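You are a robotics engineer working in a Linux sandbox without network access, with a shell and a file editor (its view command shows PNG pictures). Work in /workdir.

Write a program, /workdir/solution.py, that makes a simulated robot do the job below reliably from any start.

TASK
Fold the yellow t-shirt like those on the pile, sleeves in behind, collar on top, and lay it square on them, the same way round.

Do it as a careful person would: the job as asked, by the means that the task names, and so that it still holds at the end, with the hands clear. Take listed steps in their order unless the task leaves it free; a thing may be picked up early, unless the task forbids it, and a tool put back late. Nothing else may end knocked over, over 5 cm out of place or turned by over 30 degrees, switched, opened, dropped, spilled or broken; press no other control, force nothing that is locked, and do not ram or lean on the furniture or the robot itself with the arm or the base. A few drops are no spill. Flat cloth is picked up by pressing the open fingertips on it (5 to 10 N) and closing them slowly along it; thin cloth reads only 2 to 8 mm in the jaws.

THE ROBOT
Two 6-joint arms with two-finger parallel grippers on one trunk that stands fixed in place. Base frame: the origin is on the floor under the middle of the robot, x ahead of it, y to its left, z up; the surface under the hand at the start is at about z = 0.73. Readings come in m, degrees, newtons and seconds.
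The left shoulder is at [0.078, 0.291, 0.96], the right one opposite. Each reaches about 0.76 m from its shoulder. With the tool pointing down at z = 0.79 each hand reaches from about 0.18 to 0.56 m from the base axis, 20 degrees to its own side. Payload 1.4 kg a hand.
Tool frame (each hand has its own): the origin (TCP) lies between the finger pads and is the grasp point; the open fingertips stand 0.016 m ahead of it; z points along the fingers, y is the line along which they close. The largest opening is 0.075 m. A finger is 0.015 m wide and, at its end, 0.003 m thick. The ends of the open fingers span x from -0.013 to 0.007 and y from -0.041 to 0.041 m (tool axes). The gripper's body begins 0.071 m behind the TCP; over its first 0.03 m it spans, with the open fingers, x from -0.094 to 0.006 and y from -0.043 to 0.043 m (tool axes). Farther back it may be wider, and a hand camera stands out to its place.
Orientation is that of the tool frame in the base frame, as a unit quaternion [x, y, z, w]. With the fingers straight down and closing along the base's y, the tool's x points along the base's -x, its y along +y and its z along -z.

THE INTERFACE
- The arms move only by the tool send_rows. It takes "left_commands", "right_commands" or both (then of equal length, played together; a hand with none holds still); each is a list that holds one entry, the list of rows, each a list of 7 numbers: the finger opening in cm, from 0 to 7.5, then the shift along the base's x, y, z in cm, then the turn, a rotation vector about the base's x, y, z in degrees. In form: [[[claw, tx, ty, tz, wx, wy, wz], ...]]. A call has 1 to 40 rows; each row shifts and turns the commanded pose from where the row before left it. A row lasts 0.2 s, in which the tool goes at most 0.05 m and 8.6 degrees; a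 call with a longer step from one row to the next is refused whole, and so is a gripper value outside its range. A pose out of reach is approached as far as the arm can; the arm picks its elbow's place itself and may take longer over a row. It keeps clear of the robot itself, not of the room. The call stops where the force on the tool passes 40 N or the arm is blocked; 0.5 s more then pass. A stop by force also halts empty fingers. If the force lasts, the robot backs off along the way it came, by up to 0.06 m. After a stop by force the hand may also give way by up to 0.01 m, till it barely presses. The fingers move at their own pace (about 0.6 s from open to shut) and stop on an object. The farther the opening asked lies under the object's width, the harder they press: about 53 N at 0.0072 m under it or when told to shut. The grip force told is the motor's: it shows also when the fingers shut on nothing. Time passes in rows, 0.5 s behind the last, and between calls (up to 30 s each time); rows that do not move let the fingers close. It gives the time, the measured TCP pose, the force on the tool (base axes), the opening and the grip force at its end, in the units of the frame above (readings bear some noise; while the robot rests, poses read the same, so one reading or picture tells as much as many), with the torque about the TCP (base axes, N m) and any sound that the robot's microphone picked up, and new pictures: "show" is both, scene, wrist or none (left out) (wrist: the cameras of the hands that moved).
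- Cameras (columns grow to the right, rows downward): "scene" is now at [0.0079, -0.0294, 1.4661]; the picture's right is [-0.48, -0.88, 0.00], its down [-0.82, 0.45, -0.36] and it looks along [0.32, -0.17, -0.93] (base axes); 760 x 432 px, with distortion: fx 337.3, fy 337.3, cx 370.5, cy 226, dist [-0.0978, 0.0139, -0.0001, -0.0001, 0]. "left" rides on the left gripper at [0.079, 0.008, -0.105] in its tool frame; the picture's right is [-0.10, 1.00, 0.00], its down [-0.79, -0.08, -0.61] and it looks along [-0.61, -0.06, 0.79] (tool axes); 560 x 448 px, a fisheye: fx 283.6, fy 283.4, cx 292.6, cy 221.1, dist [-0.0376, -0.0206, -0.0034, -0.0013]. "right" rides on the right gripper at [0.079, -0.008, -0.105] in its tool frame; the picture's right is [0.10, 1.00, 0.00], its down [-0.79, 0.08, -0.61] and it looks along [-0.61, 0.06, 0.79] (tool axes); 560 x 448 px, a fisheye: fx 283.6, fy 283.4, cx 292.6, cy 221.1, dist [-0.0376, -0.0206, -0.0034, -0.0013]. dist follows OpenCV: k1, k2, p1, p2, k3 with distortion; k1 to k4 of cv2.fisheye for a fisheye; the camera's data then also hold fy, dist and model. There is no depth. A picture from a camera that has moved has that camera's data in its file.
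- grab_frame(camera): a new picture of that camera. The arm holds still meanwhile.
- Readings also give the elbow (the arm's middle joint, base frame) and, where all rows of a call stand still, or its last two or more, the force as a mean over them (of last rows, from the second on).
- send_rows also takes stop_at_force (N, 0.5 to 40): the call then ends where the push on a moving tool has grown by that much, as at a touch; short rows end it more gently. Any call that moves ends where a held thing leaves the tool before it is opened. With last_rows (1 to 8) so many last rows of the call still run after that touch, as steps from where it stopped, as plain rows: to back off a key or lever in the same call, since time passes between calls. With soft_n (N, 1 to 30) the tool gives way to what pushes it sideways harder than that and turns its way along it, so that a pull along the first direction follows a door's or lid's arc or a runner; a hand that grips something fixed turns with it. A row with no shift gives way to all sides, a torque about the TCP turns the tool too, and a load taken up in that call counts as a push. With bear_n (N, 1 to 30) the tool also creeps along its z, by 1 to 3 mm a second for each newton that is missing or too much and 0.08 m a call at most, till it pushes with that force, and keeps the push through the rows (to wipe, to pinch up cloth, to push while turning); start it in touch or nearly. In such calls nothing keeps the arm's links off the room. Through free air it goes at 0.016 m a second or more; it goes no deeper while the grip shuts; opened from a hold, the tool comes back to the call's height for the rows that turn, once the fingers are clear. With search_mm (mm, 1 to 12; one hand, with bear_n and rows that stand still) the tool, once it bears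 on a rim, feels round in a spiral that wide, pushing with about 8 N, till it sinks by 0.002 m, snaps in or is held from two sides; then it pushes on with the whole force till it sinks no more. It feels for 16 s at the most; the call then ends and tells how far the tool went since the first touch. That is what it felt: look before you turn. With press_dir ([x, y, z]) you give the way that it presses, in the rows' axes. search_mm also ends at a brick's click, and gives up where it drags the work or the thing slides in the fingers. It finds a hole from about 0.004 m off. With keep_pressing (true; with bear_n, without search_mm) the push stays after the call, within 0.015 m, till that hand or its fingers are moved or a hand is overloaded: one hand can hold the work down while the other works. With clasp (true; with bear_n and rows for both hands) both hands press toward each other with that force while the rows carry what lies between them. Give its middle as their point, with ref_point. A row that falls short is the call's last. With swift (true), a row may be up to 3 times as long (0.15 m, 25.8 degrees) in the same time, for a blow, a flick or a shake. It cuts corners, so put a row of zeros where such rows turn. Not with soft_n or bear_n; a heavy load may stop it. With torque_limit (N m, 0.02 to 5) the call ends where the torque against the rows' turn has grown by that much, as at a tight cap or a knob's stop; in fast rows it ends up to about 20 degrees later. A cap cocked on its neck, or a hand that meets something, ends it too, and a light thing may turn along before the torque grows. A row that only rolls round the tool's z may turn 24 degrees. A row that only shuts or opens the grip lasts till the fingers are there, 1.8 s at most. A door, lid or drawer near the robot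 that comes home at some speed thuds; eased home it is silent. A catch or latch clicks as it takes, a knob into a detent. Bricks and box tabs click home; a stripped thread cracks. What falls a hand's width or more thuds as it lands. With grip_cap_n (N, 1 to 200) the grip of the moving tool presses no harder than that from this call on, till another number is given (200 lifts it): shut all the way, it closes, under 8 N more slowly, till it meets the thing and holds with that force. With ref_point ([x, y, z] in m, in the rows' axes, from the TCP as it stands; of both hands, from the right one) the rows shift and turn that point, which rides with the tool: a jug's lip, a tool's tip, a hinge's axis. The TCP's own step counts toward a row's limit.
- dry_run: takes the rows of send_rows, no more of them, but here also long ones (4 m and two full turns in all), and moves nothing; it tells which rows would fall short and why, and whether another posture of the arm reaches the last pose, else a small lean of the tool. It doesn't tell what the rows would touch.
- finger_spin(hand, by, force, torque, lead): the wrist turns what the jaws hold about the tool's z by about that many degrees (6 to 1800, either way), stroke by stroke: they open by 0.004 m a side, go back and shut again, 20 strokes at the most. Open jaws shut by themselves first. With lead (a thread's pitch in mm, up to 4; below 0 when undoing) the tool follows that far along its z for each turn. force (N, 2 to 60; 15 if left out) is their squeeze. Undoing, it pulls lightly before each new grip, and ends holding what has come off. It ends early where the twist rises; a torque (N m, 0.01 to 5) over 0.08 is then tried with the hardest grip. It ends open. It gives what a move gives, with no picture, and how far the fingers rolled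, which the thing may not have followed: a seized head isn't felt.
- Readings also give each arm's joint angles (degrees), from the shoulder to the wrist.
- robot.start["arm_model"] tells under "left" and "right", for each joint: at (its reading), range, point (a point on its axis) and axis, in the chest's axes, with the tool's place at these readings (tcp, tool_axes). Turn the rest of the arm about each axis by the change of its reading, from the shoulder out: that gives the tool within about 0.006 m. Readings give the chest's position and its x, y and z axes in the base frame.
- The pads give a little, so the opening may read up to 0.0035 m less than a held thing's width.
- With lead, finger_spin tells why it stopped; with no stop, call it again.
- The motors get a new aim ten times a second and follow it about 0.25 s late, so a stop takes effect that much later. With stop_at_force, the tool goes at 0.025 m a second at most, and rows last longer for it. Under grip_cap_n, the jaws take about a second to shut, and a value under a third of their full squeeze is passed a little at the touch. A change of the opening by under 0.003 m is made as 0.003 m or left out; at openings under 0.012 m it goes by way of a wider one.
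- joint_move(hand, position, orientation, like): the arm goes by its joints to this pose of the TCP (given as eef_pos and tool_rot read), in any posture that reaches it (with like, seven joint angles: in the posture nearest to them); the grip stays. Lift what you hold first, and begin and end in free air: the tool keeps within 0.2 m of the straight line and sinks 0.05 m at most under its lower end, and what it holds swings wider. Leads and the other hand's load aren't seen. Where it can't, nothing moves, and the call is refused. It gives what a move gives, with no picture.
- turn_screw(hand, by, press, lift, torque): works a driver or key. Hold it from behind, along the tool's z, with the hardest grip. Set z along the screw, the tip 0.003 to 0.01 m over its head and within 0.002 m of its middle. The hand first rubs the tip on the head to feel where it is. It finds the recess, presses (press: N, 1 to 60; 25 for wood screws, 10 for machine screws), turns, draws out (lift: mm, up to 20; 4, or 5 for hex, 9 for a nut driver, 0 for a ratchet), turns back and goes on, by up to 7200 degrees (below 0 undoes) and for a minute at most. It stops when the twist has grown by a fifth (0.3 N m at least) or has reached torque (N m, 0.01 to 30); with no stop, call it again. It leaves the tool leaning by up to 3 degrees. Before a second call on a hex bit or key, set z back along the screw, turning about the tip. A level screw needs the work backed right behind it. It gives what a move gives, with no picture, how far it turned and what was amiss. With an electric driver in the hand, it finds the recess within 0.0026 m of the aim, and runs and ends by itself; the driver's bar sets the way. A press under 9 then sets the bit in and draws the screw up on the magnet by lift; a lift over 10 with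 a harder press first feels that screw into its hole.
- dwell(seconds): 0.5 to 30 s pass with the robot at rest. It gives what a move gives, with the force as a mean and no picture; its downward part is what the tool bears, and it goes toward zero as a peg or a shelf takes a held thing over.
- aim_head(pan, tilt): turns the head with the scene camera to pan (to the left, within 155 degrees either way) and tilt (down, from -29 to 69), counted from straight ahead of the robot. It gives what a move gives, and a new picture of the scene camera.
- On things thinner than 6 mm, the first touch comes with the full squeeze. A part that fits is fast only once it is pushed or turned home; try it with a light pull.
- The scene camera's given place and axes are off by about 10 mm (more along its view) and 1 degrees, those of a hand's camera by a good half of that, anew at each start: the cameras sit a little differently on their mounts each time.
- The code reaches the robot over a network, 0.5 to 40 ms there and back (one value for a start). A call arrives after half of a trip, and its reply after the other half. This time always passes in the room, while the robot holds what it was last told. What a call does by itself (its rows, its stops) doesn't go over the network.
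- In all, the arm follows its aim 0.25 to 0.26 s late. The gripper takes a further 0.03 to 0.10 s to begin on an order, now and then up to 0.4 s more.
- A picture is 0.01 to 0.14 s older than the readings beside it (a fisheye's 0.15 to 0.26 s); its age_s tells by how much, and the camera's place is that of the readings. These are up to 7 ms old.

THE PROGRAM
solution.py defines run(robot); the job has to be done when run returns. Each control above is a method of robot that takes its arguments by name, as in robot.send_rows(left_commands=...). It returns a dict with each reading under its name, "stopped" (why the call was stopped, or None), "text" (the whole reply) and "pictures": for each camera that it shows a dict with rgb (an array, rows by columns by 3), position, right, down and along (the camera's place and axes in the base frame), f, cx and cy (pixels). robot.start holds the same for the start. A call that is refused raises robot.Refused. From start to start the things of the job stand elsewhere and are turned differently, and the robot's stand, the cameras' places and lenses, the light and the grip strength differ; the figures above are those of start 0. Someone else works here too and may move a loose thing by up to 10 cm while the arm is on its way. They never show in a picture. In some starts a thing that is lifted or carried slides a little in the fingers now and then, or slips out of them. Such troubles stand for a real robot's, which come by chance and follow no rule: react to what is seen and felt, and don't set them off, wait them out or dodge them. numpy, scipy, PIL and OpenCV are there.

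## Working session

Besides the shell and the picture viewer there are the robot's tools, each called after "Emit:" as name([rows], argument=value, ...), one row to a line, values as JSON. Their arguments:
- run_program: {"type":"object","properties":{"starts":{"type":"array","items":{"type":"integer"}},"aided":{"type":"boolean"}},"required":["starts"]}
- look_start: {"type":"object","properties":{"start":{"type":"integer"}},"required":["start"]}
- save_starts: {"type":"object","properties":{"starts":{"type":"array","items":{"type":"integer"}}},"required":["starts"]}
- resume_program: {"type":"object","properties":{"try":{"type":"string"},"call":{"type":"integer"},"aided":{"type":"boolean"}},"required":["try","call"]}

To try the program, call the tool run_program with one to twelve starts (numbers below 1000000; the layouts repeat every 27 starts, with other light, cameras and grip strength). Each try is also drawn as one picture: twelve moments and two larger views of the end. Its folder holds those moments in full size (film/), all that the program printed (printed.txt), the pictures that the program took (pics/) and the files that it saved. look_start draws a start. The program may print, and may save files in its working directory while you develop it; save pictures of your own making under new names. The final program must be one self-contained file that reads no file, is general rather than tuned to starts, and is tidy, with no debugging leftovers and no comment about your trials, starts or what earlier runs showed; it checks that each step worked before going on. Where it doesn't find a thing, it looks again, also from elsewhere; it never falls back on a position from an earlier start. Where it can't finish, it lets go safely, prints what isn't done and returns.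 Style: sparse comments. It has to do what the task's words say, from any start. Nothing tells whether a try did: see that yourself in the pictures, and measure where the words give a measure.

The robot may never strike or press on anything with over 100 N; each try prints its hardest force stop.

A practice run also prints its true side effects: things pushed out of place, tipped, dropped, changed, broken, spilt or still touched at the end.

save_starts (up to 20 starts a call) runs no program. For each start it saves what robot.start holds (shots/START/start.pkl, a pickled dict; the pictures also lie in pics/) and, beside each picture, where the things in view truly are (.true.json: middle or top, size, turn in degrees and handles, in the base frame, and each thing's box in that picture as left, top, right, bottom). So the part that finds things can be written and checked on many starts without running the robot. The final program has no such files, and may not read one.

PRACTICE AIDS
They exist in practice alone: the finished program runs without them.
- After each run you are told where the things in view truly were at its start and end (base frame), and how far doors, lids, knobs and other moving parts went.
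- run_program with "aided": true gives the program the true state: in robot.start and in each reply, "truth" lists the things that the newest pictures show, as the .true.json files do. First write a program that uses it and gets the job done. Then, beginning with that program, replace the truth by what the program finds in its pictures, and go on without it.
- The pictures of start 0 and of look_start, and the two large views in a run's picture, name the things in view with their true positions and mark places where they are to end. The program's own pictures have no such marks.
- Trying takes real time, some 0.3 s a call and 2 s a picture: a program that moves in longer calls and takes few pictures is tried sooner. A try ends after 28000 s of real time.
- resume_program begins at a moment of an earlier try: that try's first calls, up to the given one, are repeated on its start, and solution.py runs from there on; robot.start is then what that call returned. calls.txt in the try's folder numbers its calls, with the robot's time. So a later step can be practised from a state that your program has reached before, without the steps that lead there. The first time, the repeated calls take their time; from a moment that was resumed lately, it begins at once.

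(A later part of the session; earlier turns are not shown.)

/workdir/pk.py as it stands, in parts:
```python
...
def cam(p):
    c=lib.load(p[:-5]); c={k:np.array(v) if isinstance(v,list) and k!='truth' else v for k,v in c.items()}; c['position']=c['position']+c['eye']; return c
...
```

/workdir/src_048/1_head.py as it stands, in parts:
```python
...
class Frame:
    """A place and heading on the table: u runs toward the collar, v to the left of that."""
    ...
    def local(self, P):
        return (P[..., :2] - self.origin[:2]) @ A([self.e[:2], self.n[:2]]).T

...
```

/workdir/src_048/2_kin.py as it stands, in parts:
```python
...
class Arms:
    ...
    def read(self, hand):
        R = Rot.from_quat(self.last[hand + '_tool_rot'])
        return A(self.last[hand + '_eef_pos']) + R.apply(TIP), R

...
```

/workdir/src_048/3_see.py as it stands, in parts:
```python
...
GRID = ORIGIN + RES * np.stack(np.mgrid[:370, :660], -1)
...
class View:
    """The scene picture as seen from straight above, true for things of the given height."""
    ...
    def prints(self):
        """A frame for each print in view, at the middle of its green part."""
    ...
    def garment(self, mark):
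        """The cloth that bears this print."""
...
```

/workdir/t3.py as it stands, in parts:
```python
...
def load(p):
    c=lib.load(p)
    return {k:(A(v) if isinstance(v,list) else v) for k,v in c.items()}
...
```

View /workdir/v/a.png

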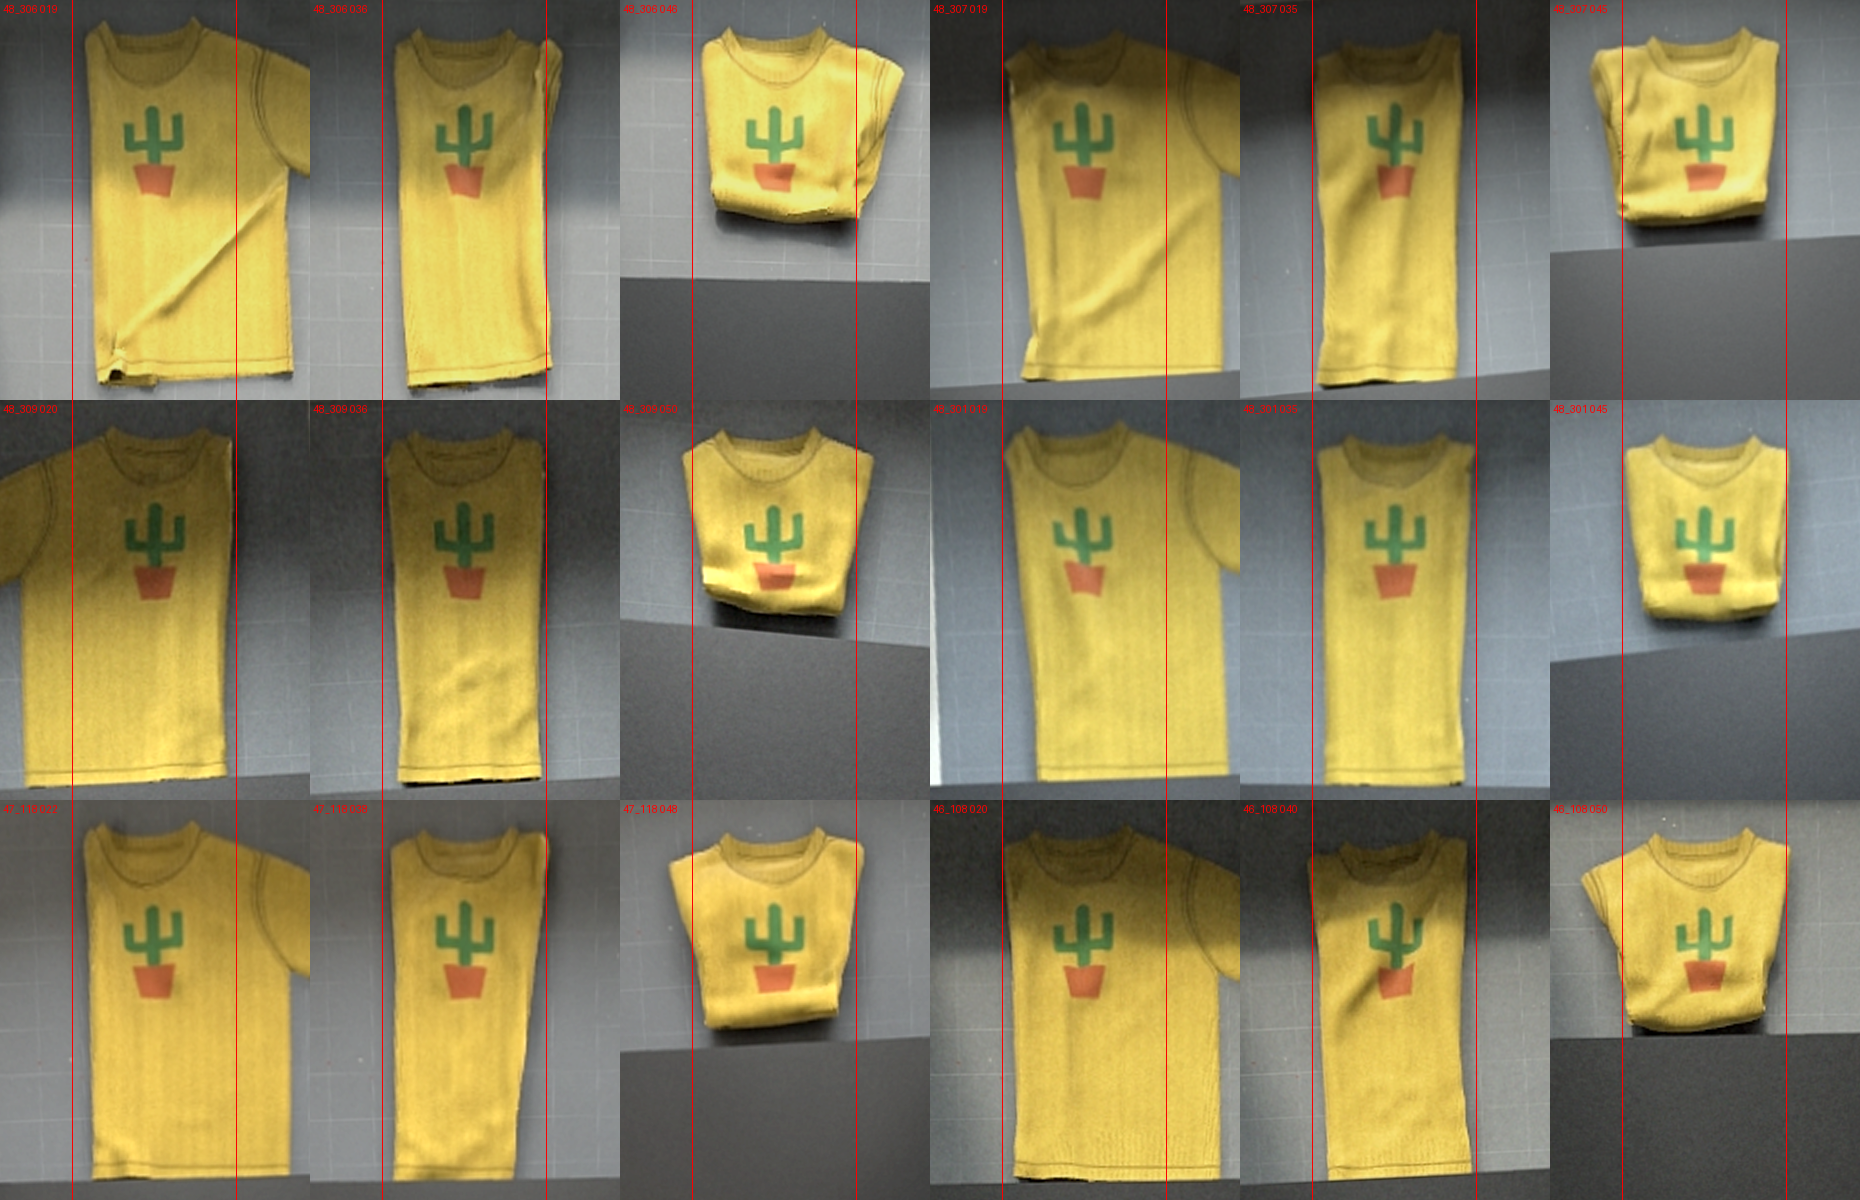

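```bash
cd /workdir && cat > sl.py <<'E'
import sys,glob,json,re,numpy as np,solution as S
from pk import cam
R=[]
for run in sys.argv[1].split(','):
  for d in sorted(glob.glob(f'runs/{run}_start*')):
    L=open(d+'/log.txt').read()
    if '#half' not in L: continue
    P=sorted(glob.glob(d+'/p*look_fold_side_scene.json'))[-2:]+sorted(glob.glob(d+'/p*look_fold_half_scene.json'))[-1:]
    first=int(re.findall(r'#side (\S+)',L)[0]); o=[]
    for p,z in zip(P,(0.005,0.008,0.012)):
        q=cam(p); t=[t for t in q['truth'] if t['name']=='yellow t-shirt'][0]; V=S.View(q,z)
        m=min(V.prints(),key=S.Frame(t['centre'],0).distance); k=V.garment(m); u,v=m.local(S.GRID[k]).T; v=v*first
        nk=m.local(np.array(t['neck'])); own=m.local(np.array(t['own_corners']))-nk+[0.384,0]
        a,b=(3,2) if first>0 else (2,3)
        o.append([v[u>0.04].max(),-v[u>0.04].min(),own[a,0],own[a,1]*first,own[b,0],-own[b,1]*first])
    o=np.array(o)*1000; sp=re.findall(r'#side .* n(\S+) f(\S+) (\S+)',L)[-2:]
    R.append((o[2,0],'%-13s L%2d %2d | 1st sleeve %3d %4d > %3d %4d > %3d %4d  sh %3d %3d %3d | 2nd %3d %4d > %3d %4d sh %3d %3d | %s'%(d[5:],int(d.split('start')[1])%27,first,*o[:,2:4].ravel(),*o[:,0],*o[1:,4:6].ravel(),*o[1:,1],' '.join(s[1]+'/'+s[2][:5] for s in sp)),[first,*o.ravel()]))
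for r in sorted(R): print(r[1])
np.save('sl.npy',np.array([r[2] for r in R]))
E
python3 sl.py 042,044,046,047
```

```text
047_start218  L 2 -1 | 1st sleeve 289  -42 > 304   27 > 314   16  sh  73  69  75 | 2nd 326  -53 > 339  -32 sh  90 100 | 0.346/0 0.350/0
047_start233  L17 -1 | 1st sleeve 305  -65 > 297  -52 > 316  -29  sh  76  73  76 | 2nd 297  -20 > 314  -28 sh  81 100 | 0.350/0 0.350/0
044_start116  L 8 -1 | 1st sleeve 305  -38 > 312  -40 > 317  -34  sh  80  80  83 | 2nd 321  -44 > 333  -37 sh  92  99 | 0.330/0.022 0.344/0
044_start125  L17 -1 | 1st sleeve 304  -31 > 312   18 > 341   30  sh  92  93  86 | 2nd 297    4 > 321    4 sh  85  99 | 0.350/0 0.350/0
044_start133  L25 -1 | 1st sleeve 308  -41 > 304  -26 > 332  -19  sh  81  82  87 | 2nd 307  -39 > 347  -20 sh  86 111 | 0.332/0 0.346/0
047_start217  L 1  1 | 1st sleeve 292  -33 > 304   32 > 306   34  sh  78  82  90 | 2nd 312   -6 > 329  -11 sh  81  91 | 0.348/0 0.350/0
042_start132  L24 -1 | 1st sleeve 309  -36 > 306  -19 > 325  -20  sh  83  86  90 | 2nd 306  -20 > 320  -23 sh  82  94 | 0.350/0 0.350/0
042_start134  L26  1 | 1st sleeve 300  -49 > 302  -51 > 318  -49  sh  86  84  90 | 2nd 313  -22 > 321  -27 sh  83  85 | 0.330/0.002 0.331/0
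042_start120  L12 -1 | 1st sleeve 293  -23 > 291  -16 > 327   -1  sh  83  85  90 | 2nd 284   50 > 300   26 sh  84  98 | 0.330/0.005 0.338/0
047_start231  L15 -1 | 1st sleeve 299  -27 > 298  -11 > 320  -15  sh  85  87  90 | 2nd 314  -43 > 335  -41 sh  81  86 | 0.350/0 0.350/0
042_start110  L 2 -1 | 1st sleeve 296  -31 > 292  -13 > 322  -19  sh  82  83  90 | 2nd 318  -40 > 341  -22 sh  94 108 | 0.346/0 0.350/0
044_start123  L15 -1 | 1st sleeve 303  -44 > 304  -35 > 328  -19  sh  88  82  93 | 2nd 310  -47 > 338  -45 sh  77  90 | 0.350/0 0.350/0
046_start119  L11  1 | 1st sleeve 301  -46 > 306   23 > 305   17  sh  86  80  93 | 2nd 312  -34 > 322  -25 sh  83  82 | 0.350/0 0.350/0
047_start222  L 6 -1 | 1st sleeve 321  -41 > 324  -32 > 347    4  sh  79  81  94 | 2nd 319  -49 > 347  -33 sh  83 103 | 0.350/0 0.342/0
046_start125  L17 -1 | 1st sleeve 310  -40 > 320   12 > 335   -9  sh  89  88  94 | 2nd 295  -30 > 322  -14 sh  88 103 | 0.350/0 0.350/0
046_start131  L23  1 | 1st sleeve 294  -31 > 299  -22 > 319  -21  sh  88  86  94 | 2nd 311  -31 > 318  -37 sh  73  81 | 0.330/0.014 0.340/0
044_start127  L19  1 | 1st sleeve 291  -48 > 298   34 > 306   38  sh  88  80  95 | 2nd 308   -5 > 322  -10 sh  79  78 | 0.330/0.001 0.340/0
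047_start240  L24 -1 | 1st sleeve 302  -46 > 299  -28 > 326    8  sh  82  90  96 | 2nd 308  -34 > 333  -48 sh  70  91 | 0.350/0 0.350/0
042_start125  L17 -1 | 1st sleeve 308   -9 > 305    9 > 322  -13  sh  89  93  96 | 2nd 318  -38 > 341  -17 sh  92 102 | 0.350/0 0.350/0
046_start128  L20  1 | 1st sleeve 296  -49 > 297  -48 > 339  -22  sh  85  81  97 | 2nd 314  -15 > 338  -32 sh  84  90 | 0.330/0.006 0.335/0
044_start114  L 6 -1 | 1st sleeve 312    1 > 312   24 > 340   -5  sh  83  85  97 | 2nd 311  -43 > 336  -37 sh  87  99 | 0.350/0 0.348/0
047_start228  L12 -1 | 1st sleeve 304  -44 > 314  -39 > 342   -4  sh  84  85  98 | 2nd 307  -49 > 336  -31 sh  83  96 | 0.330/0.003 0.339/0
042_start122  L14  1 | 1st sleeve 306  -51 > 311  -45 > 329  -17  sh  89  86  99 | 2nd 320  -19 > 347  -15 sh  83  97 | 0.350/0 0.350/0
044_start120  L12 -1 | 1st sleeve 290   -7 > 290    7 > 326    8  sh  87  90  99 | 2nd 321  -54 > 343  -37 sh  91  98 | 0.330/0.003 0.342/0
046_start130  L22  1 | 1st sleeve 309  -41 > 316  -30 > 332  -26  sh  94  90 101 | 2nd 333  -12 > 351   10 sh  93 105 | 0.337/0 0.350/0
046_start112  L 4  1 | 1st sleeve 304  -53 > 301  -36 > 330  -20  sh  83  97 101 | 2nd 318  -43 > 356  -11 sh  76  98 | 0.333/0 0.334/0
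047_start108  L 0  1 | 1st sleeve 291  -41 > 294   32 > 307   29  sh  86  87 101 | 2nd 330   -2 > 340   -3 sh  78  89 | 0.330/0.016 0.336/0
042_start133  L25 -1 | 1st sleeve 300  -17 > 301    1 > 335    1  sh  87  91 101 | 2nd 306  -46 > 329  -30 sh  87  95 | 0.332/0 0.348/0
042_start127  L19  1 | 1st sleeve 306  -49 > 309  -36 > 318  -21  sh  84  93 102 | 2nd 322  -31 > 334  -32 sh  86  86 | 0.330/0.001 0.342/0
042_start121  L13  1 | 1st sleeve 287  -25 > 296   47 > 299   55  sh  87  86 103 | 2nd 327  -23 > 336  -32 sh  82  79 | 0.350/0 0.350/0
044_start112  L 4  1 | 1st sleeve 303  -32 > 308  -26 > 336   -7  sh  90  96 103 | 2nd 323  -28 > 352   -9 sh  84  97 | 0.333/0 0.337/0
044_start111  L 3  1 | 1st sleeve 316  -32 > 315  -16 > 326   11  sh  97 104 105 | 2nd 305  -24 > 351   -7 sh  81 108 | 0.332/0 0.337/0
047_start242  L26  1 | 1st sleeve 308  -45 > 315  -41 > 335  -24  sh  85  88 106 | 2nd 317  -42 > 343  -27 sh  82  92 | 0.330/0.001 0.337/0
047_start225  L 9  1 | 1st sleeve 316  -43 > 310  -20 > 329  -28  sh 103  93 106 | 2nd 314   -9 > 357    3 sh  76  97 | 0.342/0 0.340/0
042_start108  L 0  1 | 1st sleeve 301  -36 > 295  -24 > 326   -4  sh  96 101 107 | 2nd 316  -35 > 339  -33 sh  83  96 | 0.330/0.016 0.336/0
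047_start224  L 8 -1 | 1st sleeve 297  -38 > 292   20 > 338   19  sh  85  85 107 | 2nd 295   -6 > 320  -26 sh  80  94 | 0.330/0.022 0.340/0
044_start117  L 9  1 | 1st sleeve 311  -50 > 316  -35 > 332  -16  sh  94  96 107 | 2nd 316  -33 > 334  -36 sh  77  84 | 0.343/0 0.340/0
042_start109  L 1  1 | 1st sleeve 300  -25 > 299  -15 > 330  -12  sh  88  88 108 | 2nd 318  -27 > 335  -25 sh  88  89 | 0.346/0 0.350/0
044_start121  L13  1 | 1st sleeve 305  -34 > 309  -23 > 349    5  sh  91  92 110 | 2nd 329  -40 > 352  -35 sh  81  95 | 0.350/0 0.350/0
046_start124  L16  1 | 1st sleeve 293  -22 > 294  -32 > 341  -16  sh  87  91 110 | 2nd 316  -17 > 336  -29 sh  75  85 | 0.330/0.018 0.341/0
047_start118  L10  1 | 1st sleeve 300  -65 > 283   49 > 304   51  sh  76  80 112 | 2nd 325   -8 > 344  -21 sh  89  95 | 0.330/0.008 0.344/0
046_start113  L 5  1 | 1st sleeve 310  -43 > 315  -42 > 345   -3  sh  91  90 113 | 2nd 304  -12 > 319  -41 sh  79  76 | 0.350/0 0.350/0
046_start126  L18  1 | 1st sleeve 313  -22 > 313  -14 > 347    1  sh  96  97 113 | 2nd 310   -6 > 323  -24 sh  82  80 | 0.330/0.002 0.343/0
042_start115  L 7  1 | 1st sleeve 311  -31 > 314    3 > 325    7  sh  94  95 113 | 2nd 300    4 > 320   -5 sh  86  87 | 0.350/0 0.342/0
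044_start108  L 0  1 | 1st sleeve 310  -44 > 313  -33 > 336    1  sh  92  99 117 | 2nd 339  -32 > 345  -26 sh  88  93 | 0.330/0.016 0.334/0
046_start129  L21  1 | 1st sleeve 292  -26 > 302  -18 > 337   17  sh  92 104 122 | 2nd 294   20 > 339   -8 sh  77  89 | 0.330/0.007 0.338/0
046_start108  L 0  1 | 1st sleeve 296  -35 > 297   10 > 349   42  sh  88  93 132 | 2nd 310   15 > 344  -26 sh  78  93 | 0.330/0.016 0.336/0
```

```bash
cd /workdir && cat > bv.py <<'E'
import sys,glob,json,re,numpy as np,solution as S
from pk import cam
R=[];N=[]
for run in sys.argv[1].split(','):
  for d in sorted(glob.glob(f'runs/{run}_start*')):
    L=open(d+'/log.txt').read(); m=re.findall(r'#packet (\S+) (\S+) (\S+) (\S+)',L)
    Q=sorted(glob.glob(d+'/p*look_stack_scene.json'))
    if not m or not Q: continue
    o,h,sides,ln=m[-1]; F=S.Frame(eval(o),float(h))
    q=cam([p for p in sorted(glob.glob(d+'/p*look_*_scene.json')) if p<sorted(glob.glob(d+'/p*gather_left.json'))[-1]][-1]); V=S.View(q,0.012)
    mk=min(V.prints(),key=F.distance); u,v=F.local(S.GRID[V.garment(mk)]).T
    b=abs(u)<0.012; mid=(v[b].max()+v[b].min())/2; v=v-mid
    asym=(v.max()+v.min())/2*1000; wid=np.ptp(v)*1000
    def fin(p):
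        T=json.load(open(p))['truth']; t=[t for t in T if t['name']=='yellow t-shirt']; P=sorted([t for t in T if t['name'].startswith('folded')],key=lambda q:-q['centre'][2])
        if not t or not P: return None
        G=S.Frame(P[0]['centre'],P[0]['yaw']+90); c=G.local(np.array(t[0]['corners']))*1000; c=c[np.argsort(c[:,0])]
        return [G.local(np.array(t[0]['centre']))[1]*1000,c[:,1].max(),c[:,1].min(),c[:2,1].mean(),c[2:,1].mean(),G.heading,G.origin[0],G.origin[1]]
    a,e=fin(Q[-1]),fin(sorted(glob.glob(d+'/p*look_inspect_scene.json'))[-1])
    if not a or not e: continue
    s=[l for l in L.split('\n') if l.startswith('stack ')][0]; ms=np.array(re.findall(r'\(([-\d]+) ([-\d]+) ([-\d]+)\)',s),float)
    peep=float(re.findall(r'#peep \S+ (\S+)',L)[-1])*1000
    R.append([a[0],(a[1]+a[2])/2,e[0],(e[1]+e[2])/2,asym,wid,a[5],ms[0,2],ms[1,2],peep,a[1]-a[2],a[6],a[7],a[4]-a[3]]); N.append(d[5:])
    print('%-13s L%2d'%(d[5:],int(d.split('start')[1])%27),'c %3.0f box %3.0f | end c %3.0f box %3.0f | asym %3.0f wid %3.0f head %3.0f lean %3.0f %3.0f peep %3.0f | final wid %3.0f at %.2f %.2f skew %3.0f'%tuple(R[-1]))
R=np.array(R); np.save('bv.npy',R)
for name,y in (('c',R[:,0]),('box',R[:,1]),('endbox',R[:,3])):
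    X=np.c_[np.ones(len(R)),R[:,4],R[:,6],np.maximum(R[:,8]-42,0),R[:,9]]; k=np.linalg.lstsq(X,y,rcond=None)[0]; r=y-X@k
    print(name,'mean %.1f sd %.1f'%(y.mean(),y.std()),'k',k.round(2),'se',(np.sqrt(np.diag(np.linalg.inv(X.T@X)))*r.std()).round(2),'res %.1f'%r.std())
print(np.polyfit(R[:,5],R[:,10],1),R[:,5].mean(),R[:,5].std(),R[:,10].mean(),R[:,10].std())
E
python3 bv.py 044,046,047
```

```text
044_start108  L 0 c  -7 box  -5 | end c  -9 box  -6 | asym  -2 wid 213 head  15 lean -69  47 peep   0 | final wid 203 at 0.50 0.30 skew  -6
044_start111  L 3 c -13 box  -5 | end c -13 box  -5 | asym  -2 wid 215 head   5 lean -34  41 peep   0 | final wid 197 at 0.38 0.35 skew  10
044_start112  L 4 c -24 box -17 | end c -24 box -17 | asym  -1 wid 201 head   8 lean -34  35 peep   0 | final wid 206 at 0.35 0.29 skew  41
044_start114  L 6 c  -0 box  -0 | end c   4 box   4 | asym   0 wid 197 head -15 lean -34  49 peep   0 | final wid 201 at 0.40 0.38 skew   9
044_start116  L 8 c  -1 box  -7 | end c  -0 box  -6 | asym   1 wid 180 head  15 lean -34  52 peep   0 | final wid 181 at 0.40 0.35 skew -11
044_start117  L 9 c  -2 box  -2 | end c  -2 box  -2 | asym  -2 wid 192 head   6 lean -28  43 peep   0 | final wid 198 at 0.54 0.23 skew   3
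044_start120  L12 c   2 box  -2 | end c   1 box  -3 | asym  -2 wid 198 head -24 lean -27  49 peep   0 | final wid 189 at 0.37 0.40 skew  -3
044_start121  L13 c  -5 box  -4 | end c  -5 box  -4 | asym   3 wid 207 head -35 lean -30  53 peep   0 | final wid 199 at 0.38 0.41 skew  -2
044_start123  L15 c  -4 box  -3 | end c  -1 box  -2 | asym  -0 wid 185 head -11 lean -34  47 peep   0 | final wid 186 at 0.36 0.40 skew   4
044_start125  L17 c  12 box   9 | end c  19 box  14 | asym  -1 wid 184 head -21 lean -33  47 peep   0 | final wid 183 at 0.45 0.31 skew   4
044_start127  L19 c  -2 box  -0 | end c  -2 box  -0 | asym  -1 wid 180 head   1 lean -34  55 peep   9 | final wid 174 at 0.47 0.32 skew  16
044_start133  L25 c   1 box  -5 | end c   1 box  -5 | asym   0 wid 200 head -14 lean -34  62 peep   0 | final wid 190 at 0.32 0.44 skew -16
046_start108  L 0 c  -9 box   6 | end c -10 box   6 | asym   2 wid 227 head  14 lean -56  47 peep   0 | final wid 173 at 0.50 0.30 skew  12
046_start112  L 4 c  -1 box   1 | end c  -1 box   1 | asym  -1 wid 200 head   8 lean -34  35 peep   0 | final wid 196 at 0.35 0.29 skew   3
046_start113  L 5 c  -3 box  -2 | end c  -3 box  -2 | asym  -3 wid 197 head -13 lean -34  35 peep   0 | final wid 190 at 0.36 0.28 skew  11
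046_start119  L11 c   3 box   3 | end c   3 box   3 | asym   1 wid 177 head  15 lean -34  48 peep   0 | final wid 184 at 0.42 0.31 skew   6
046_start124  L16 c   1 box   2 | end c   1 box   2 | asym  -0 wid 196 head   8 lean -33  35 peep   0 | final wid 197 at 0.32 0.32 skew   2
046_start125  L17 c  16 box  17 | end c  24 box  21 | asym  -1 wid 198 head -20 lean -33  47 peep   0 | final wid 179 at 0.45 0.31 skew   2
046_start126  L18 c   2 box   5 | end c   2 box   6 | asym  -4 wid 198 head   9 lean -33  50 peep   0 | final wid 179 at 0.36 0.35 skew  26
046_start128  L20 c   5 box  -5 | end c   5 box  -5 | asym  -0 wid 188 head  11 lean -34  40 peep   0 | final wid 188 at 0.32 0.33 skew -14
046_start129  L21 c  -4 box  -3 | end c  -4 box  -3 | asym   2 wid 213 head  27 lean -34  38 peep   0 | final wid 204 at 0.38 0.27 skew  -5
046_start130  L22 c   3 box   2 | end c   3 box   2 | asym  -0 wid 207 head  24 lean -34  65 peep   0 | final wid 196 at 0.52 0.25 skew -10
046_start131  L23 c  -1 box  -5 | end c  -1 box  -5 | asym   0 wid 177 head  -2 lean -34  44 peep   0 | final wid 177 at 0.40 0.33 skew  -2
047_start108  L 0 c  -6 box  -3 | end c  -9 box  -4 | asym  -3 wid 192 head  15 lean -68  47 peep   0 | final wid 178 at 0.50 0.30 skew  -7
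047_start118  L10 c  11 box  14 | end c  11 box  14 | asym  -1 wid 208 head -17 lean -34  53 peep   0 | final wid 197 at 0.39 0.38 skew   3
047_start217  L 1 c   0 box   2 | end c   0 box   2 | asym  -1 wid 182 head -28 lean -20  62 peep   0 | final wid 185 at 0.50 0.36 skew  15
047_start218  L 2 c   2 box  -0 | end c   3 box   2 | asym  -1 wid 178 head   0 lean -34  59 peep   0 | final wid 163 at 0.35 0.41 skew  -6
047_start222  L 6 c  -1 box  -7 | end c   2 box  -3 | asym   1 wid 198 head -11 lean -34  49 peep   0 | final wid 198 at 0.40 0.36 skew -16
047_start224  L 8 c  -4 box -10 | end c  -4 box -10 | asym  -1 wid 202 head  13 lean -34  52 peep   0 | final wid 200 at 0.40 0.35 skew  -8
047_start225  L 9 c   0 box   2 | end c   0 box   2 | asym  -0 wid 201 head   5 lean -30  45 peep   0 | final wid 199 at 0.54 0.22 skew   4
047_start228  L12 c   6 box  10 | end c   8 box  11 | asym   1 wid 195 head -23 lean -28  49 peep   0 | final wid 179 at 0.37 0.39 skew   9
047_start231  L15 c -12 box -22 | end c -12 box -22 | asym  -2 wid 182 head  -7 lean -35  58 peep   0 | final wid 176 at 0.36 0.44 skew  -7
047_start233  L17 c  17 box  14 | end c  22 box  18 | asym   0 wid 176 head -24 lean -27  55 peep  10 | final wid 164 at 0.45 0.34 skew  -7
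047_start240  L24 c  -1 box  -6 | end c   3 box  -1 | asym   1 wid 188 head  -4 lean -30  63 peep   0 | final wid 177 at 0.56 0.28 skew -13
047_start242  L26 c   2 box  -1 | end c   3 box   0 | asym  -0 wid 199 head   3 lean -34  44 peep   0 | final wid 196 at 0.27 0.39 skew  -5
c mean -0.4 sd 7.7 k [-1.61  0.23 -0.16  0.08  0.72] se [1.86 0.79 0.08 0.18 0.54] res 6.8
box mean -0.7 sd 7.7 k [-0.18  0.33 -0.14 -0.14  0.77] se [1.94 0.82 0.08 0.19 0.56] res 7.1
endbox mean 0.1 sd 8.4 k [ 0.55  0.51 -0.18 -0.13  0.86] se [2.07 0.87 0.09 0.2  0.6 ] res 7.6
[ 0.53922873 82.78561979] 195.28508343343142 12.153259036134589 188.08894666373868 11.244370380592867
```

```bash
cd /workdir && cat > pe.py <<'E'
import sys,glob,json,re,numpy as np,solution as S
from pk import cam
R=[]
for run in sys.argv[1].split(','):
  for d in sorted(glob.glob(f'runs/{run}_start*'),key=lambda d:int(d.split('start')[1])%27):
    L=open(d+'/log.txt').read(); m=re.findall(r'#pile (\[\S+) (\S+) ',L); Q=sorted(glob.glob(d+'/p*look_stack_scene.json'))
    if not m or not Q: continue
    F=S.Frame(eval(m[-1][0]),float(m[-1][1]))
    q=cam([p for p in sorted(glob.glob(d+'/p*look_*_scene.json')) if p<sorted(glob.glob(d+'/p*gather_left.json'))[-1]][-1]); V=S.View(q,0.039)
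    mk=min(V.prints(),key=F.distance); P=sorted([t for t in q['truth'] if t['name'].startswith('folded')],key=lambda q:-q['centre'][2]); G=S.Frame(P[0]['centre'],P[0]['yaw']+90)
    T=json.load(open(Q[-1]))['truth']; t=[t for t in T if t['name']=='yellow t-shirt'][0]; P2=sorted([t for t in T if t['name'].startswith('folded')],key=lambda q:-q['centre'][2]); G2=S.Frame(P2[0]['centre'],P2[0]['yaw']+90)
    cv=G2.local(np.array(t['centre']))[1]*1000
    i=L.rindex('bring_pile',0,L.rindex('bring_pile')); loc=re.findall(r'locate (\w) change \S+ d (\S+) rot (\S+) k (\S+)',L[i:])[:4]
    s=[l for l in L.split('\n') if l.startswith('stack ')][0]; e=re.findall(r' e(\[\S+)',s); e=np.array([eval(x) for x in e])[:,:2]@F.n[:2]
    d1=np.array([eval(x[1]) for x in loc])[:,:2]@F.n[:2]
    row=[cv,*F.local(mk.origin)*1000,mk.heading-F.heading,F.heading-G.heading,*(G.local(F.origin)*1000),*e,*d1,G2.local(G.origin)[1]*1000,F.heading]
    R.append(row); print('%-13s L%2d'%(d[5:],int(d.split('start')[1])%27),'c %3.0f | print in est %3.0f %3.0f %3.0f | est-true head %3.0f pos %3.0f %3.0f | e %3.0f %3.0f | drift pile %3.0f %3.0f mat %3.0f %3.0f | pile slid %3.0f head %3.0f'%tuple(row),[x[2] for x in loc[:2]])
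R=np.array(R); print(np.corrcoef(R.T)[0].round(2))
E
python3 pe.py 044,046,047
```

```text
044_start108  L 0 c  -7 | print in est -25  -3   1 | est-true head   1 pos -14   2 | e  -1   1 | drift pile   7 -14 mat -15 -14 | pile slid   1 head  16 ['[-4,-1,3]', '[-2,2,-1]']
044_start111  L 3 c -13 | print in est -27   1   3 | est-true head  -2 pos  -4 -13 | e   2   1 | drift pile -10  -0 mat   3  -5 | pile slid   0 head   3 ['[-1,-1,0]', '[6,-1,-2]']
044_start112  L 4 c -24 | print in est -28  -1   3 | est-true head  -0 pos   7 -12 | e   4   4 | drift pile -12 -21 mat  -2 -16 | pile slid   0 head   8 ['[0,1,-1]', '[2,2,-4]']
044_start114  L 6 c  -0 | print in est -32   5   5 | est-true head  -2 pos  25 -15 | e   3   1 | drift pile -14 -21 mat   7 -14 | pile slid   0 head -17 ['[-2,-1,0]', '[-2,0,-1]']
044_start116  L 8 c  -1 | print in est -28   0   2 | est-true head   0 pos   6  11 | e   5   2 | drift pile  16  -0 mat  13   8 | pile slid   1 head  15 ['[-1,-1,1]', '[1,3,-2]']
044_start117  L 9 c  -2 | print in est -26  -2   3 | est-true head  -2 pos   8  -7 | e  -0   1 | drift pile  -5  -4 mat   7  -2 | pile slid   0 head   4 ['[-1,-2,0]', '[4,-1,-2]']
044_start120  L12 c   2 | print in est -33   7   5 | est-true head  -2 pos  14 -10 | e   4   1 | drift pile   8 -18 mat  -0  -7 | pile slid   1 head -26 ['[0,-1,-1]', '[-3,-2,2]']
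044_start121  L13 c  -5 | print in est -36   7   6 | est-true head  -3 pos  -3   6 | e  -1  -1 | drift pile  26   0 mat   9  -2 | pile slid   1 head -37 ['[-3,0,-1]', '[-1,0,-1]']
044_start123  L15 c  -4 | print in est -30   5   6 | est-true head  -1 pos  -2   6 | e   0   1 | drift pile  10  10 mat  16  14 | pile slid   0 head -12 ['[-2,0,1]', '[4,0,-2]']
044_start125  L17 c  12 | print in est -31   4   5 | est-true head  -2 pos  22  -1 | e   4   3 | drift pile  12 -28 mat  15 -11 | pile slid   1 head -22 ['[-3,-1,-1]', '[-9,2,2]']
044_start127  L19 c  -2 | print in est -25   1   3 | est-true head  -1 pos  -1 -30 | e   3   2 | drift pile -18 -46 mat -35 -43 | pile slid   1 head   0 ['[-1,-4,-1]', '[-4,1,0]']
044_start133  L25 c   1 | print in est -30   6   6 | est-true head  -3 pos   8  -9 | e  -1   1 | drift pile   7 -27 mat  -2 -13 | pile slid   2 head -17 ['[1,-1,-1]', '[-5,0,-1]']
046_start108  L 0 c  -9 | print in est -25   0   2 | est-true head   1 pos -15  -0 | e  -3   2 | drift pile   6 -15 mat -13 -15 | pile slid   0 head  15 ['[-3,-1,3]', '[-2,2,-1]']
046_start112  L 4 c  -1 | print in est -28  -1   3 | est-true head  -0 pos   7 -12 | e   2   6 | drift pile -12 -18 mat   1 -13 | pile slid   0 head   8 ['[0,0,0]', '[1,1,-4]']
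046_start113  L 5 c  -3 | print in est -30   2   4 | est-true head   0 pos  -4  17 | e   1   3 | drift pile  23  15 mat  14  18 | pile slid   0 head -13 ['[0,1,0]', '[4,-2,3]']
046_start119  L11 c   3 | print in est -28  -2   3 | est-true head   0 pos   9  11 | e   2   3 | drift pile  10   6 mat   9   9 | pile slid   0 head  15 ['[-1,-1,1]', '[5,-2,0]']
046_start124  L16 c   1 | print in est -27  -0   3 | est-true head  -1 pos -24   2 | e   6   2 | drift pile   3  -3 mat   4  -4 | pile slid   0 head   7 ['[0,0,-1]', '[0,0,-1]']
046_start125  L17 c  16 | print in est -32   4   5 | est-true head  -2 pos  23  -2 | e   5   1 | drift pile  11 -30 mat  14  -9 | pile slid   2 head -21 ['[-2,-1,-1]', '[-9,2,2]']
046_start126  L18 c   2 | print in est -27   0   3 | est-true head   1 pos  -9  -1 | e   4   5 | drift pile   3 -21 mat  -1 -13 | pile slid   0 head  10 ['[-2,-1,1]', '[1,1,-1]']
046_start128  L20 c   5 | print in est -27  -1   3 | est-true head   1 pos  13 -11 | e   3   1 | drift pile  -4 -30 mat -21 -16 | pile slid   1 head  12 ['[2,0,0]', '[-3,1,-1]']
046_start129  L21 c  -4 | print in est -26  -5   2 | est-true head  -1 pos  13  -0 | e   1  -0 | drift pile  -0  -8 mat   5  -7 | pile slid   0 head  26 ['[-1,0,0]', '[4,0,-1]']
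046_start130  L22 c   3 | print in est -24  -5   2 | est-true head   0 pos -12   8 | e  -1  -0 | drift pile   0  -3 mat  12   1 | pile slid   0 head  24 ['[-4,-3,1]', '[3,0,-1]']
046_start131  L23 c  -1 | print in est -27   2   4 | est-true head  -1 pos   2 -20 | e   1   1 | drift pile -10 -33 mat -23 -23 | pile slid   1 head  -3 ['[1,-2,-1]', '[-4,2,-1]']
047_start108  L 0 c  -6 | print in est -25  -2   1 | est-true head   0 pos -14   1 | e  -1   3 | drift pile   5 -15 mat -11 -16 | pile slid   1 head  15 ['[-4,-1,3]', '[-2,2,-1]']
047_start217  L 1 c   0 | print in est -30   7   5 | est-true head  -0 pos  20   3 | e   0  -0 | drift pile  14  -7 mat  19   3 | pile slid   4 head -27 ['[-2,1,2]', '[-4,0,1]']
047_start218  L 2 c   2 | print in est -27   4   4 | est-true head  -0 pos  -1 -12 | e   4   2 | drift pile -12 -37 mat   5 -17 | pile slid   1 head  -0 ['[-1,0,1]', '[-8,2,1]']
047_start222  L 6 c  -1 | print in est -29   4   4 | est-true head  -2 pos -16  13 | e   2   2 | drift pile  15  -1 mat  29   6 | pile slid   0 head -13 ['[-1,-1,-1]', '[-3,1,-1]']
047_start224  L 8 c  -4 | print in est -26  -0   3 | est-true head  -1 pos  -8 -17 | e   5   1 | drift pile -13 -31 mat  -9 -17 | pile slid   0 head  12 ['[0,-1,0]', '[-1,4,-3]']
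047_start225  L 9 c   0 | print in est -23  -1   3 | est-true head  -0 pos -21  -0 | e   2  -1 | drift pile   0   1 mat   7  -4 | pile slid   0 head   5 ['[-1,-2,1]', '[5,-1,-3]']
047_start118  L10 c  11 | print in est -30   5   5 | est-true head  -1 pos  37  -2 | e   5   3 | drift pile  15 -27 mat   2  -9 | pile slid   2 head -17 ['[0,0,-1]', '[-8,2,1]']
047_start228  L12 c   6 | print in est -32   7   6 | est-true head  -3 pos   2  13 | e   5   3 | drift pile  30   1 mat  17  12 | pile slid   0 head -26 ['[-1,0,-1]', '[-3,-1,1]']
047_start231  L15 c -12 | print in est -29   6   6 | est-true head  -0 pos -15   9 | e  -3   3 | drift pile  11  17 mat  23  19 | pile slid   0 head  -7 ['[-1,0,2]', '[5,-1,-2]']
047_start233  L17 c  17 | print in est -32   7   5 | est-true head  -1 pos   1  -9 | e   6   3 | drift pile   5 -35 mat   4 -19 | pile slid   3 head -25 ['[-3,-3,-1]', '[-10,4,3]']
047_start240  L24 c  -1 | print in est -29   2   4 | est-true head  -1 pos   3 -10 | e   3   1 | drift pile  -5 -26 mat   2 -12 | pile slid   2 head  -4 ['[-2,-3,1]', '[-4,2,0]']
047_start242  L26 c   2 | print in est -29   3   5 | est-true head  -1 pos  -5   6 | e   3   3 | drift pile  10   1 mat  15   3 | pile slid   1 head   3 ['[-1,-1,-1]', '[1,2,-1]']
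[ 1.   -0.36  0.29  0.33 -0.24  0.4   0.07  0.5   0.05  0.27 -0.32  0.16
 -0.06  0.46 -0.38]
```

```bash
cd /workdir && python3 - <<'E'
import re,subprocess,numpy as np,itertools
out=subprocess.run('python3 pe.py 042,044,046,047',shell=True,capture_output=True,text=True).stdout
R=[];N=[]
for l in out.split('\n'):
    if not l.startswith('04') or l.startswith('044_start112'): continue
    n=l.split()[0]; x=[float(v) for v in re.findall(r'-?\d+',l[l.index(' c '):])]
    L=open('runs/'+n+'/log.txt').read(); s=[l for l in L.split('\n') if l.startswith('stack ')][0]; ms=np.array(re.findall(r'\(([-\d]+) ([-\d]+) ([-\d]+)\)',s),float)
    R.append(x+[ms[0,2],ms[1,2]]); N.append(n)
R=np.array(R); c=R[:,0]; print(len(c),c.std())
F={'printv':R[:,2],'el':R[:,7],'er':R[:,8],'dl-dr':R[:,9]-R[:,10],'dl-ml':R[:,9]-R[:,11],'dr-mr':R[:,10]-R[:,12],'ml-mr':R[:,11]-R[:,12],'head':R[:,14],'lrx':R[:,15],'lry':R[:,16],'lrz':R[:,17],'rrx':R[:,18],'rry':R[:,19],'rrz':R[:,20],'leanl':R[:,21],'leanr':R[:,22],'posu':R[:,5]}
for k in (1,2,3):
    res=[]
    for S in itertools.combinations(F,k):
        X=np.c_[np.ones(len(c)),np.array([F[s] for s in S]).T]; b=np.linalg.lstsq(X,c,rcond=None)[0]; H=np.diag(X@np.linalg.pinv(X)); r=(c-X@b)/(1-H)
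        res.append((r.std().round(2),S,b.round(2).tolist()))
    for r in sorted(res)[:5]: print(r)
E
```

```text
Traceback (most recent call last):
  File "<stdin>", line 9, in <module>
IndexError: too many indices for array: array is 1-dimensional, but 2 were indexed
```

```bash
cd /workdir && python3 pe.py 042 2>&1 | tail -3; cat > rg2.py <<'E'
import re,subprocess,numpy as np,itertools,sys
out=subprocess.run('python3 pe.py '+sys.argv[1],shell=True,capture_output=True,text=True).stdout
R=[];N=[]
for l in out.split('\n'):
    if not l.startswith('0') or l.startswith('044_start112'): continue
    n=l.split()[0]; x=[float(v) for v in re.findall(r'-?\d+',l[l.index(' c '):])]
    L=open('runs/'+n+'/log.txt').read(); s=[l for l in L.split('\n') if l.startswith('stack ')][0]; ms=np.array(re.findall(r'\(([-\d]+) ([-\d]+) ([-\d]+)\)',s),float)
    R.append(x+[ms[0,2],ms[1,2]]); N.append(n)
R=np.array(R); c=R[:,0]; print(len(c),c.std())
F={'printv':R[:,2],'el':R[:,7],'er':R[:,8],'dl-dr':R[:,9]-R[:,10],'dl-ml':R[:,9]-R[:,11],'dr-mr':R[:,10]-R[:,12],'ml-mr':R[:,11]-R[:,12],'head':R[:,14],'lrx':R[:,15],'lry':R[:,16],'lrz':R[:,17],'rrx':R[:,18],'rry':R[:,19],'rrz':R[:,20],'leanl':R[:,21],'leanr':R[:,22],'posu':R[:,5]}
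for k in (1,2,3):
    res=[]
    for S in itertools.combinations(F,k):
        X=np.c_[np.ones(len(c)),np.array([F[s] for s in S]).T]; b=np.linalg.lstsq(X,c,rcond=None)[0]; H=np.diag(X@np.linalg.pinv(X)); r=(c-X@b)/(1-H)
        res.append((r.std().round(2),S,b.round(2).tolist()))
    for r in sorted(res)[:5]: print(r)
E
python3 rg2.py 044,046,047
```

```text
    i=L.rindex('bring_pile',0,L.rindex('bring_pile')); loc=re.findall(r'locate (\w) change \S+ d (\S+) rot (\S+) k (\S+)',L[i:])[:4]
                              ~~~~~~~~^^^^^^^^^^^^^^
ValueError: substring not found
34 6.596698870356231
(np.float64(4.99), ('dr-mr',), [-4.42, -0.67])
(np.float64(5.29), ('dl-dr',), [-5.33, 0.32])
(np.float64(5.34), ('el',), [-3.39, 1.74])
(np.float64(5.35), ('rrx',), [-1.03, -0.98])
(np.float64(5.78), ('rrz',), [1.49, 2.42])
(np.float64(4.47), ('el', 'dl-dr'), [-6.41, 1.25, 0.23])
(np.float64(4.55), ('el', 'dr-mr'), [-5.21, 1.02, -0.48])
(np.float64(4.59), ('el', 'rrx'), [-3.21, 1.23, -0.7])
(np.float64(4.64), ('dl-dr', 'leanl'), [3.71, 0.32, 0.26])
(np.float64(4.64), ('dr-mr', 'lrz'), [-3.35, -0.57, -1.6])
(np.float64(4.23), ('el', 'dl-dr', 'dl-ml'), [-7.31, 0.97, 0.32, -0.16])
(np.float64(4.25), ('el', 'dl-dr', 'leanl'), [-0.64, 0.94, 0.25, 0.16])
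(np.float64(4.35), ('dr-mr', 'lrx', 'lrz'), [-5.24, -0.59, -1.51, -2.4])
(np.float64(4.37), ('el', 'dl-dr', 'ml-mr'), [-7.39, 1.1, 0.21, 0.17])
(np.float64(4.37), ('el', 'dl-dr', 'posu'), [-5.68, 1.16, 0.19, 0.1])
```

```bash
cd /workdir && cat >> rg2.py <<'E'
for S in (('dr-mr','dl-ml'),('dr-mr','dl-ml','head'),('dr-mr','dl-ml','head','leanr','leanl'),('dl-dr','ml-mr'),('dr-mr','head')):
    X=np.c_[np.ones(len(c)),np.array([F[s] for s in S]).T]; b=np.linalg.lstsq(X,c,rcond=None)[0]; H=np.diag(X@np.linalg.pinv(X)); r=(c-X@b)/(1-H)
    print(S,b.round(2),(np.sqrt(np.diag(np.linalg.inv(X.T@X)))*r.std()).round(2),r.std().round(2))
print({k:(v.mean().round(1),v.std().round(1)) for k,v in F.items()})
B=np.load('bv.npy'); import glob
E
python3 rg2.py 044,046,047 | tail -6; python3 - <<'E'
import sys,glob,json,re,numpy as np,solution as S
R=[]
for run in ('044','046','047'):
  for d in sorted(glob.glob(f'runs/{run}_start*')):
    L=open(d+'/log.txt').read(); m=re.findall(r'#pile (\[\S+) (\S+) ',L); Q=sorted(glob.glob(d+'/p*look_stack_scene.json'))
    if not m or not Q or d.endswith('044_start112'): continue
    F=S.Frame(eval(m[-1][0]),float(m[-1][1]))
    T=json.load(open(Q[-1]))['truth']; t=[t for t in T if t['name']=='yellow t-shirt'][0]; P2=sorted([t for t in T if t['name'].startswith('folded')],key=lambda q:-q['centre'][2]); G=S.Frame(P2[0]['centre'],P2[0]['yaw']+90)
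    c=G.local(np.array(t['corners']))*1000; c=c[np.argsort(c[:,0])]; near=c[:2][np.argsort(-c[:2,1])]; far=c[2:][np.argsort(-c[2:,1])]
    rot=np.degrees((far[:,1].mean()-near[:,1].mean())/170); rot2=-np.degrees((near[0,0]-near[1,0])/150)
    i=L.rindex('bring_pile',0,L.rindex('bring_pile')); loc=re.findall(r'locate (\w) change \S+ d (\S+) rot (\S+) k (\S+)',L[i:])[:4]
    D=np.array([eval(x[1]) for x in loc]); u=D[:,:2]@F.e[:2]; v=D[:,:2]@F.n[:2]
    R.append([G.local(np.array(t['centre']))[0]*1000,(rot+rot2)/2,near[0,1]-near[1,1],u[0]-u[2],u[1]-u[3],v[0]-v[2],v[1]-v[3],F.heading,t['top_z']*1000])
R=np.array(R); print(R.mean(0).round(1),R.std(0).round(1))
for k,n in ((0,'u'),(1,'rot'),(2,'near width'),(8,'top')):
    X=np.c_[np.ones(len(R)),R[:,3:8]]; y=R[:,k]; b=np.linalg.lstsq(X,y,rcond=None)[0]; r=y-X@b
    print(n,b.round(2),(np.sqrt(np.diag(np.linalg.inv(X.T@X)))*r.std()).round(2),r.std().round(1))
E
```

```text
('dr-mr', 'dl-ml') [-4.44 -0.67  0.02] [1.23 0.12 0.07] 5.09
('dr-mr', 'dl-ml', 'head') [-4.28 -0.63  0.02 -0.04] [1.26 0.14 0.08 0.06] 5.15
('dr-mr', 'dl-ml', 'head', 'leanr', 'leanl') [ 8.16 -0.66  0.06 -0.02 -0.16  0.14] [7.25 0.15 0.09 0.07 0.13 0.12] 5.21
('dl-dr', 'ml-mr') [-7.06  0.27  0.26] [1.58 0.07 0.12] 5.02
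('dr-mr', 'head') [-4.26 -0.63 -0.05] [1.23 0.13 0.06] 5.04
{'printv': (np.float64(2.0), np.float64(3.5)), 'el': (np.float64(2.1), np.float64(2.5)), 'er': (np.float64(1.8), np.float64(1.5)), 'dl-dr': (np.float64(17.4), np.float64(13.7)), 'dl-ml': (np.float64(0.6), np.float64(11.7)), 'dr-mr': (np.float64(-6.9), np.float64(7.1)), 'ml-mr': (np.float64(9.8), np.float64(7.9)), 'head': (np.float64(-2.9), np.float64(16.4)), 'lrx': (np.float64(-1.3), np.float64(1.4)), 'lry': (np.float64(-0.9), np.float64(1.1)), 'lrz': (np.float64(0.2), np.float64(1.3)), 'rrx': (np.float64(-1.3), np.float64(4.4)), 'rry': (np.float64(0.7), np.float64(1.6)), 'rrz': (np.float64(-0.5), np.float64(1.6)), 'leanl': (np.float64(-35.1), np.float64(9.8)), 'leanr': (np.float64(49.0), np.float64(7.8)), 'posu': (np.float64(1.3), np.float64(14.0))}
[-8.700e+00 -1.000e-01  1.549e+02 -2.000e+00 -6.800e+00  7.000e-01
 -6.900e+00 -2.800e+00  8.113e+02] [ 4.1  3.8  6.5  6.2  5.4 11.6  7.  16.4  3.5]
u [-8.74 -0.14  0.16 -0.1  -0.08 -0.14] [1.11 0.12 0.12 0.05 0.08 0.04] 3.1
rot [-0.94  0.14 -0.26 -0.02  0.1  -0.03] [1.22 0.13 0.13 0.05 0.09 0.04] 3.5
near width [ 1.5419e+02 -2.2000e-01 -3.0000e-02 -1.8000e-01 -0.0000e+00 -7.0000e-02] [2.13 0.23 0.23 0.09 0.16 0.08] 6.0
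top [ 8.113e+02  9.000e-02 -8.000e-02 -8.000e-02  6.000e-02 -3.000e-02] [1.17 0.12 0.12 0.05 0.09 0.04] 3.3
```

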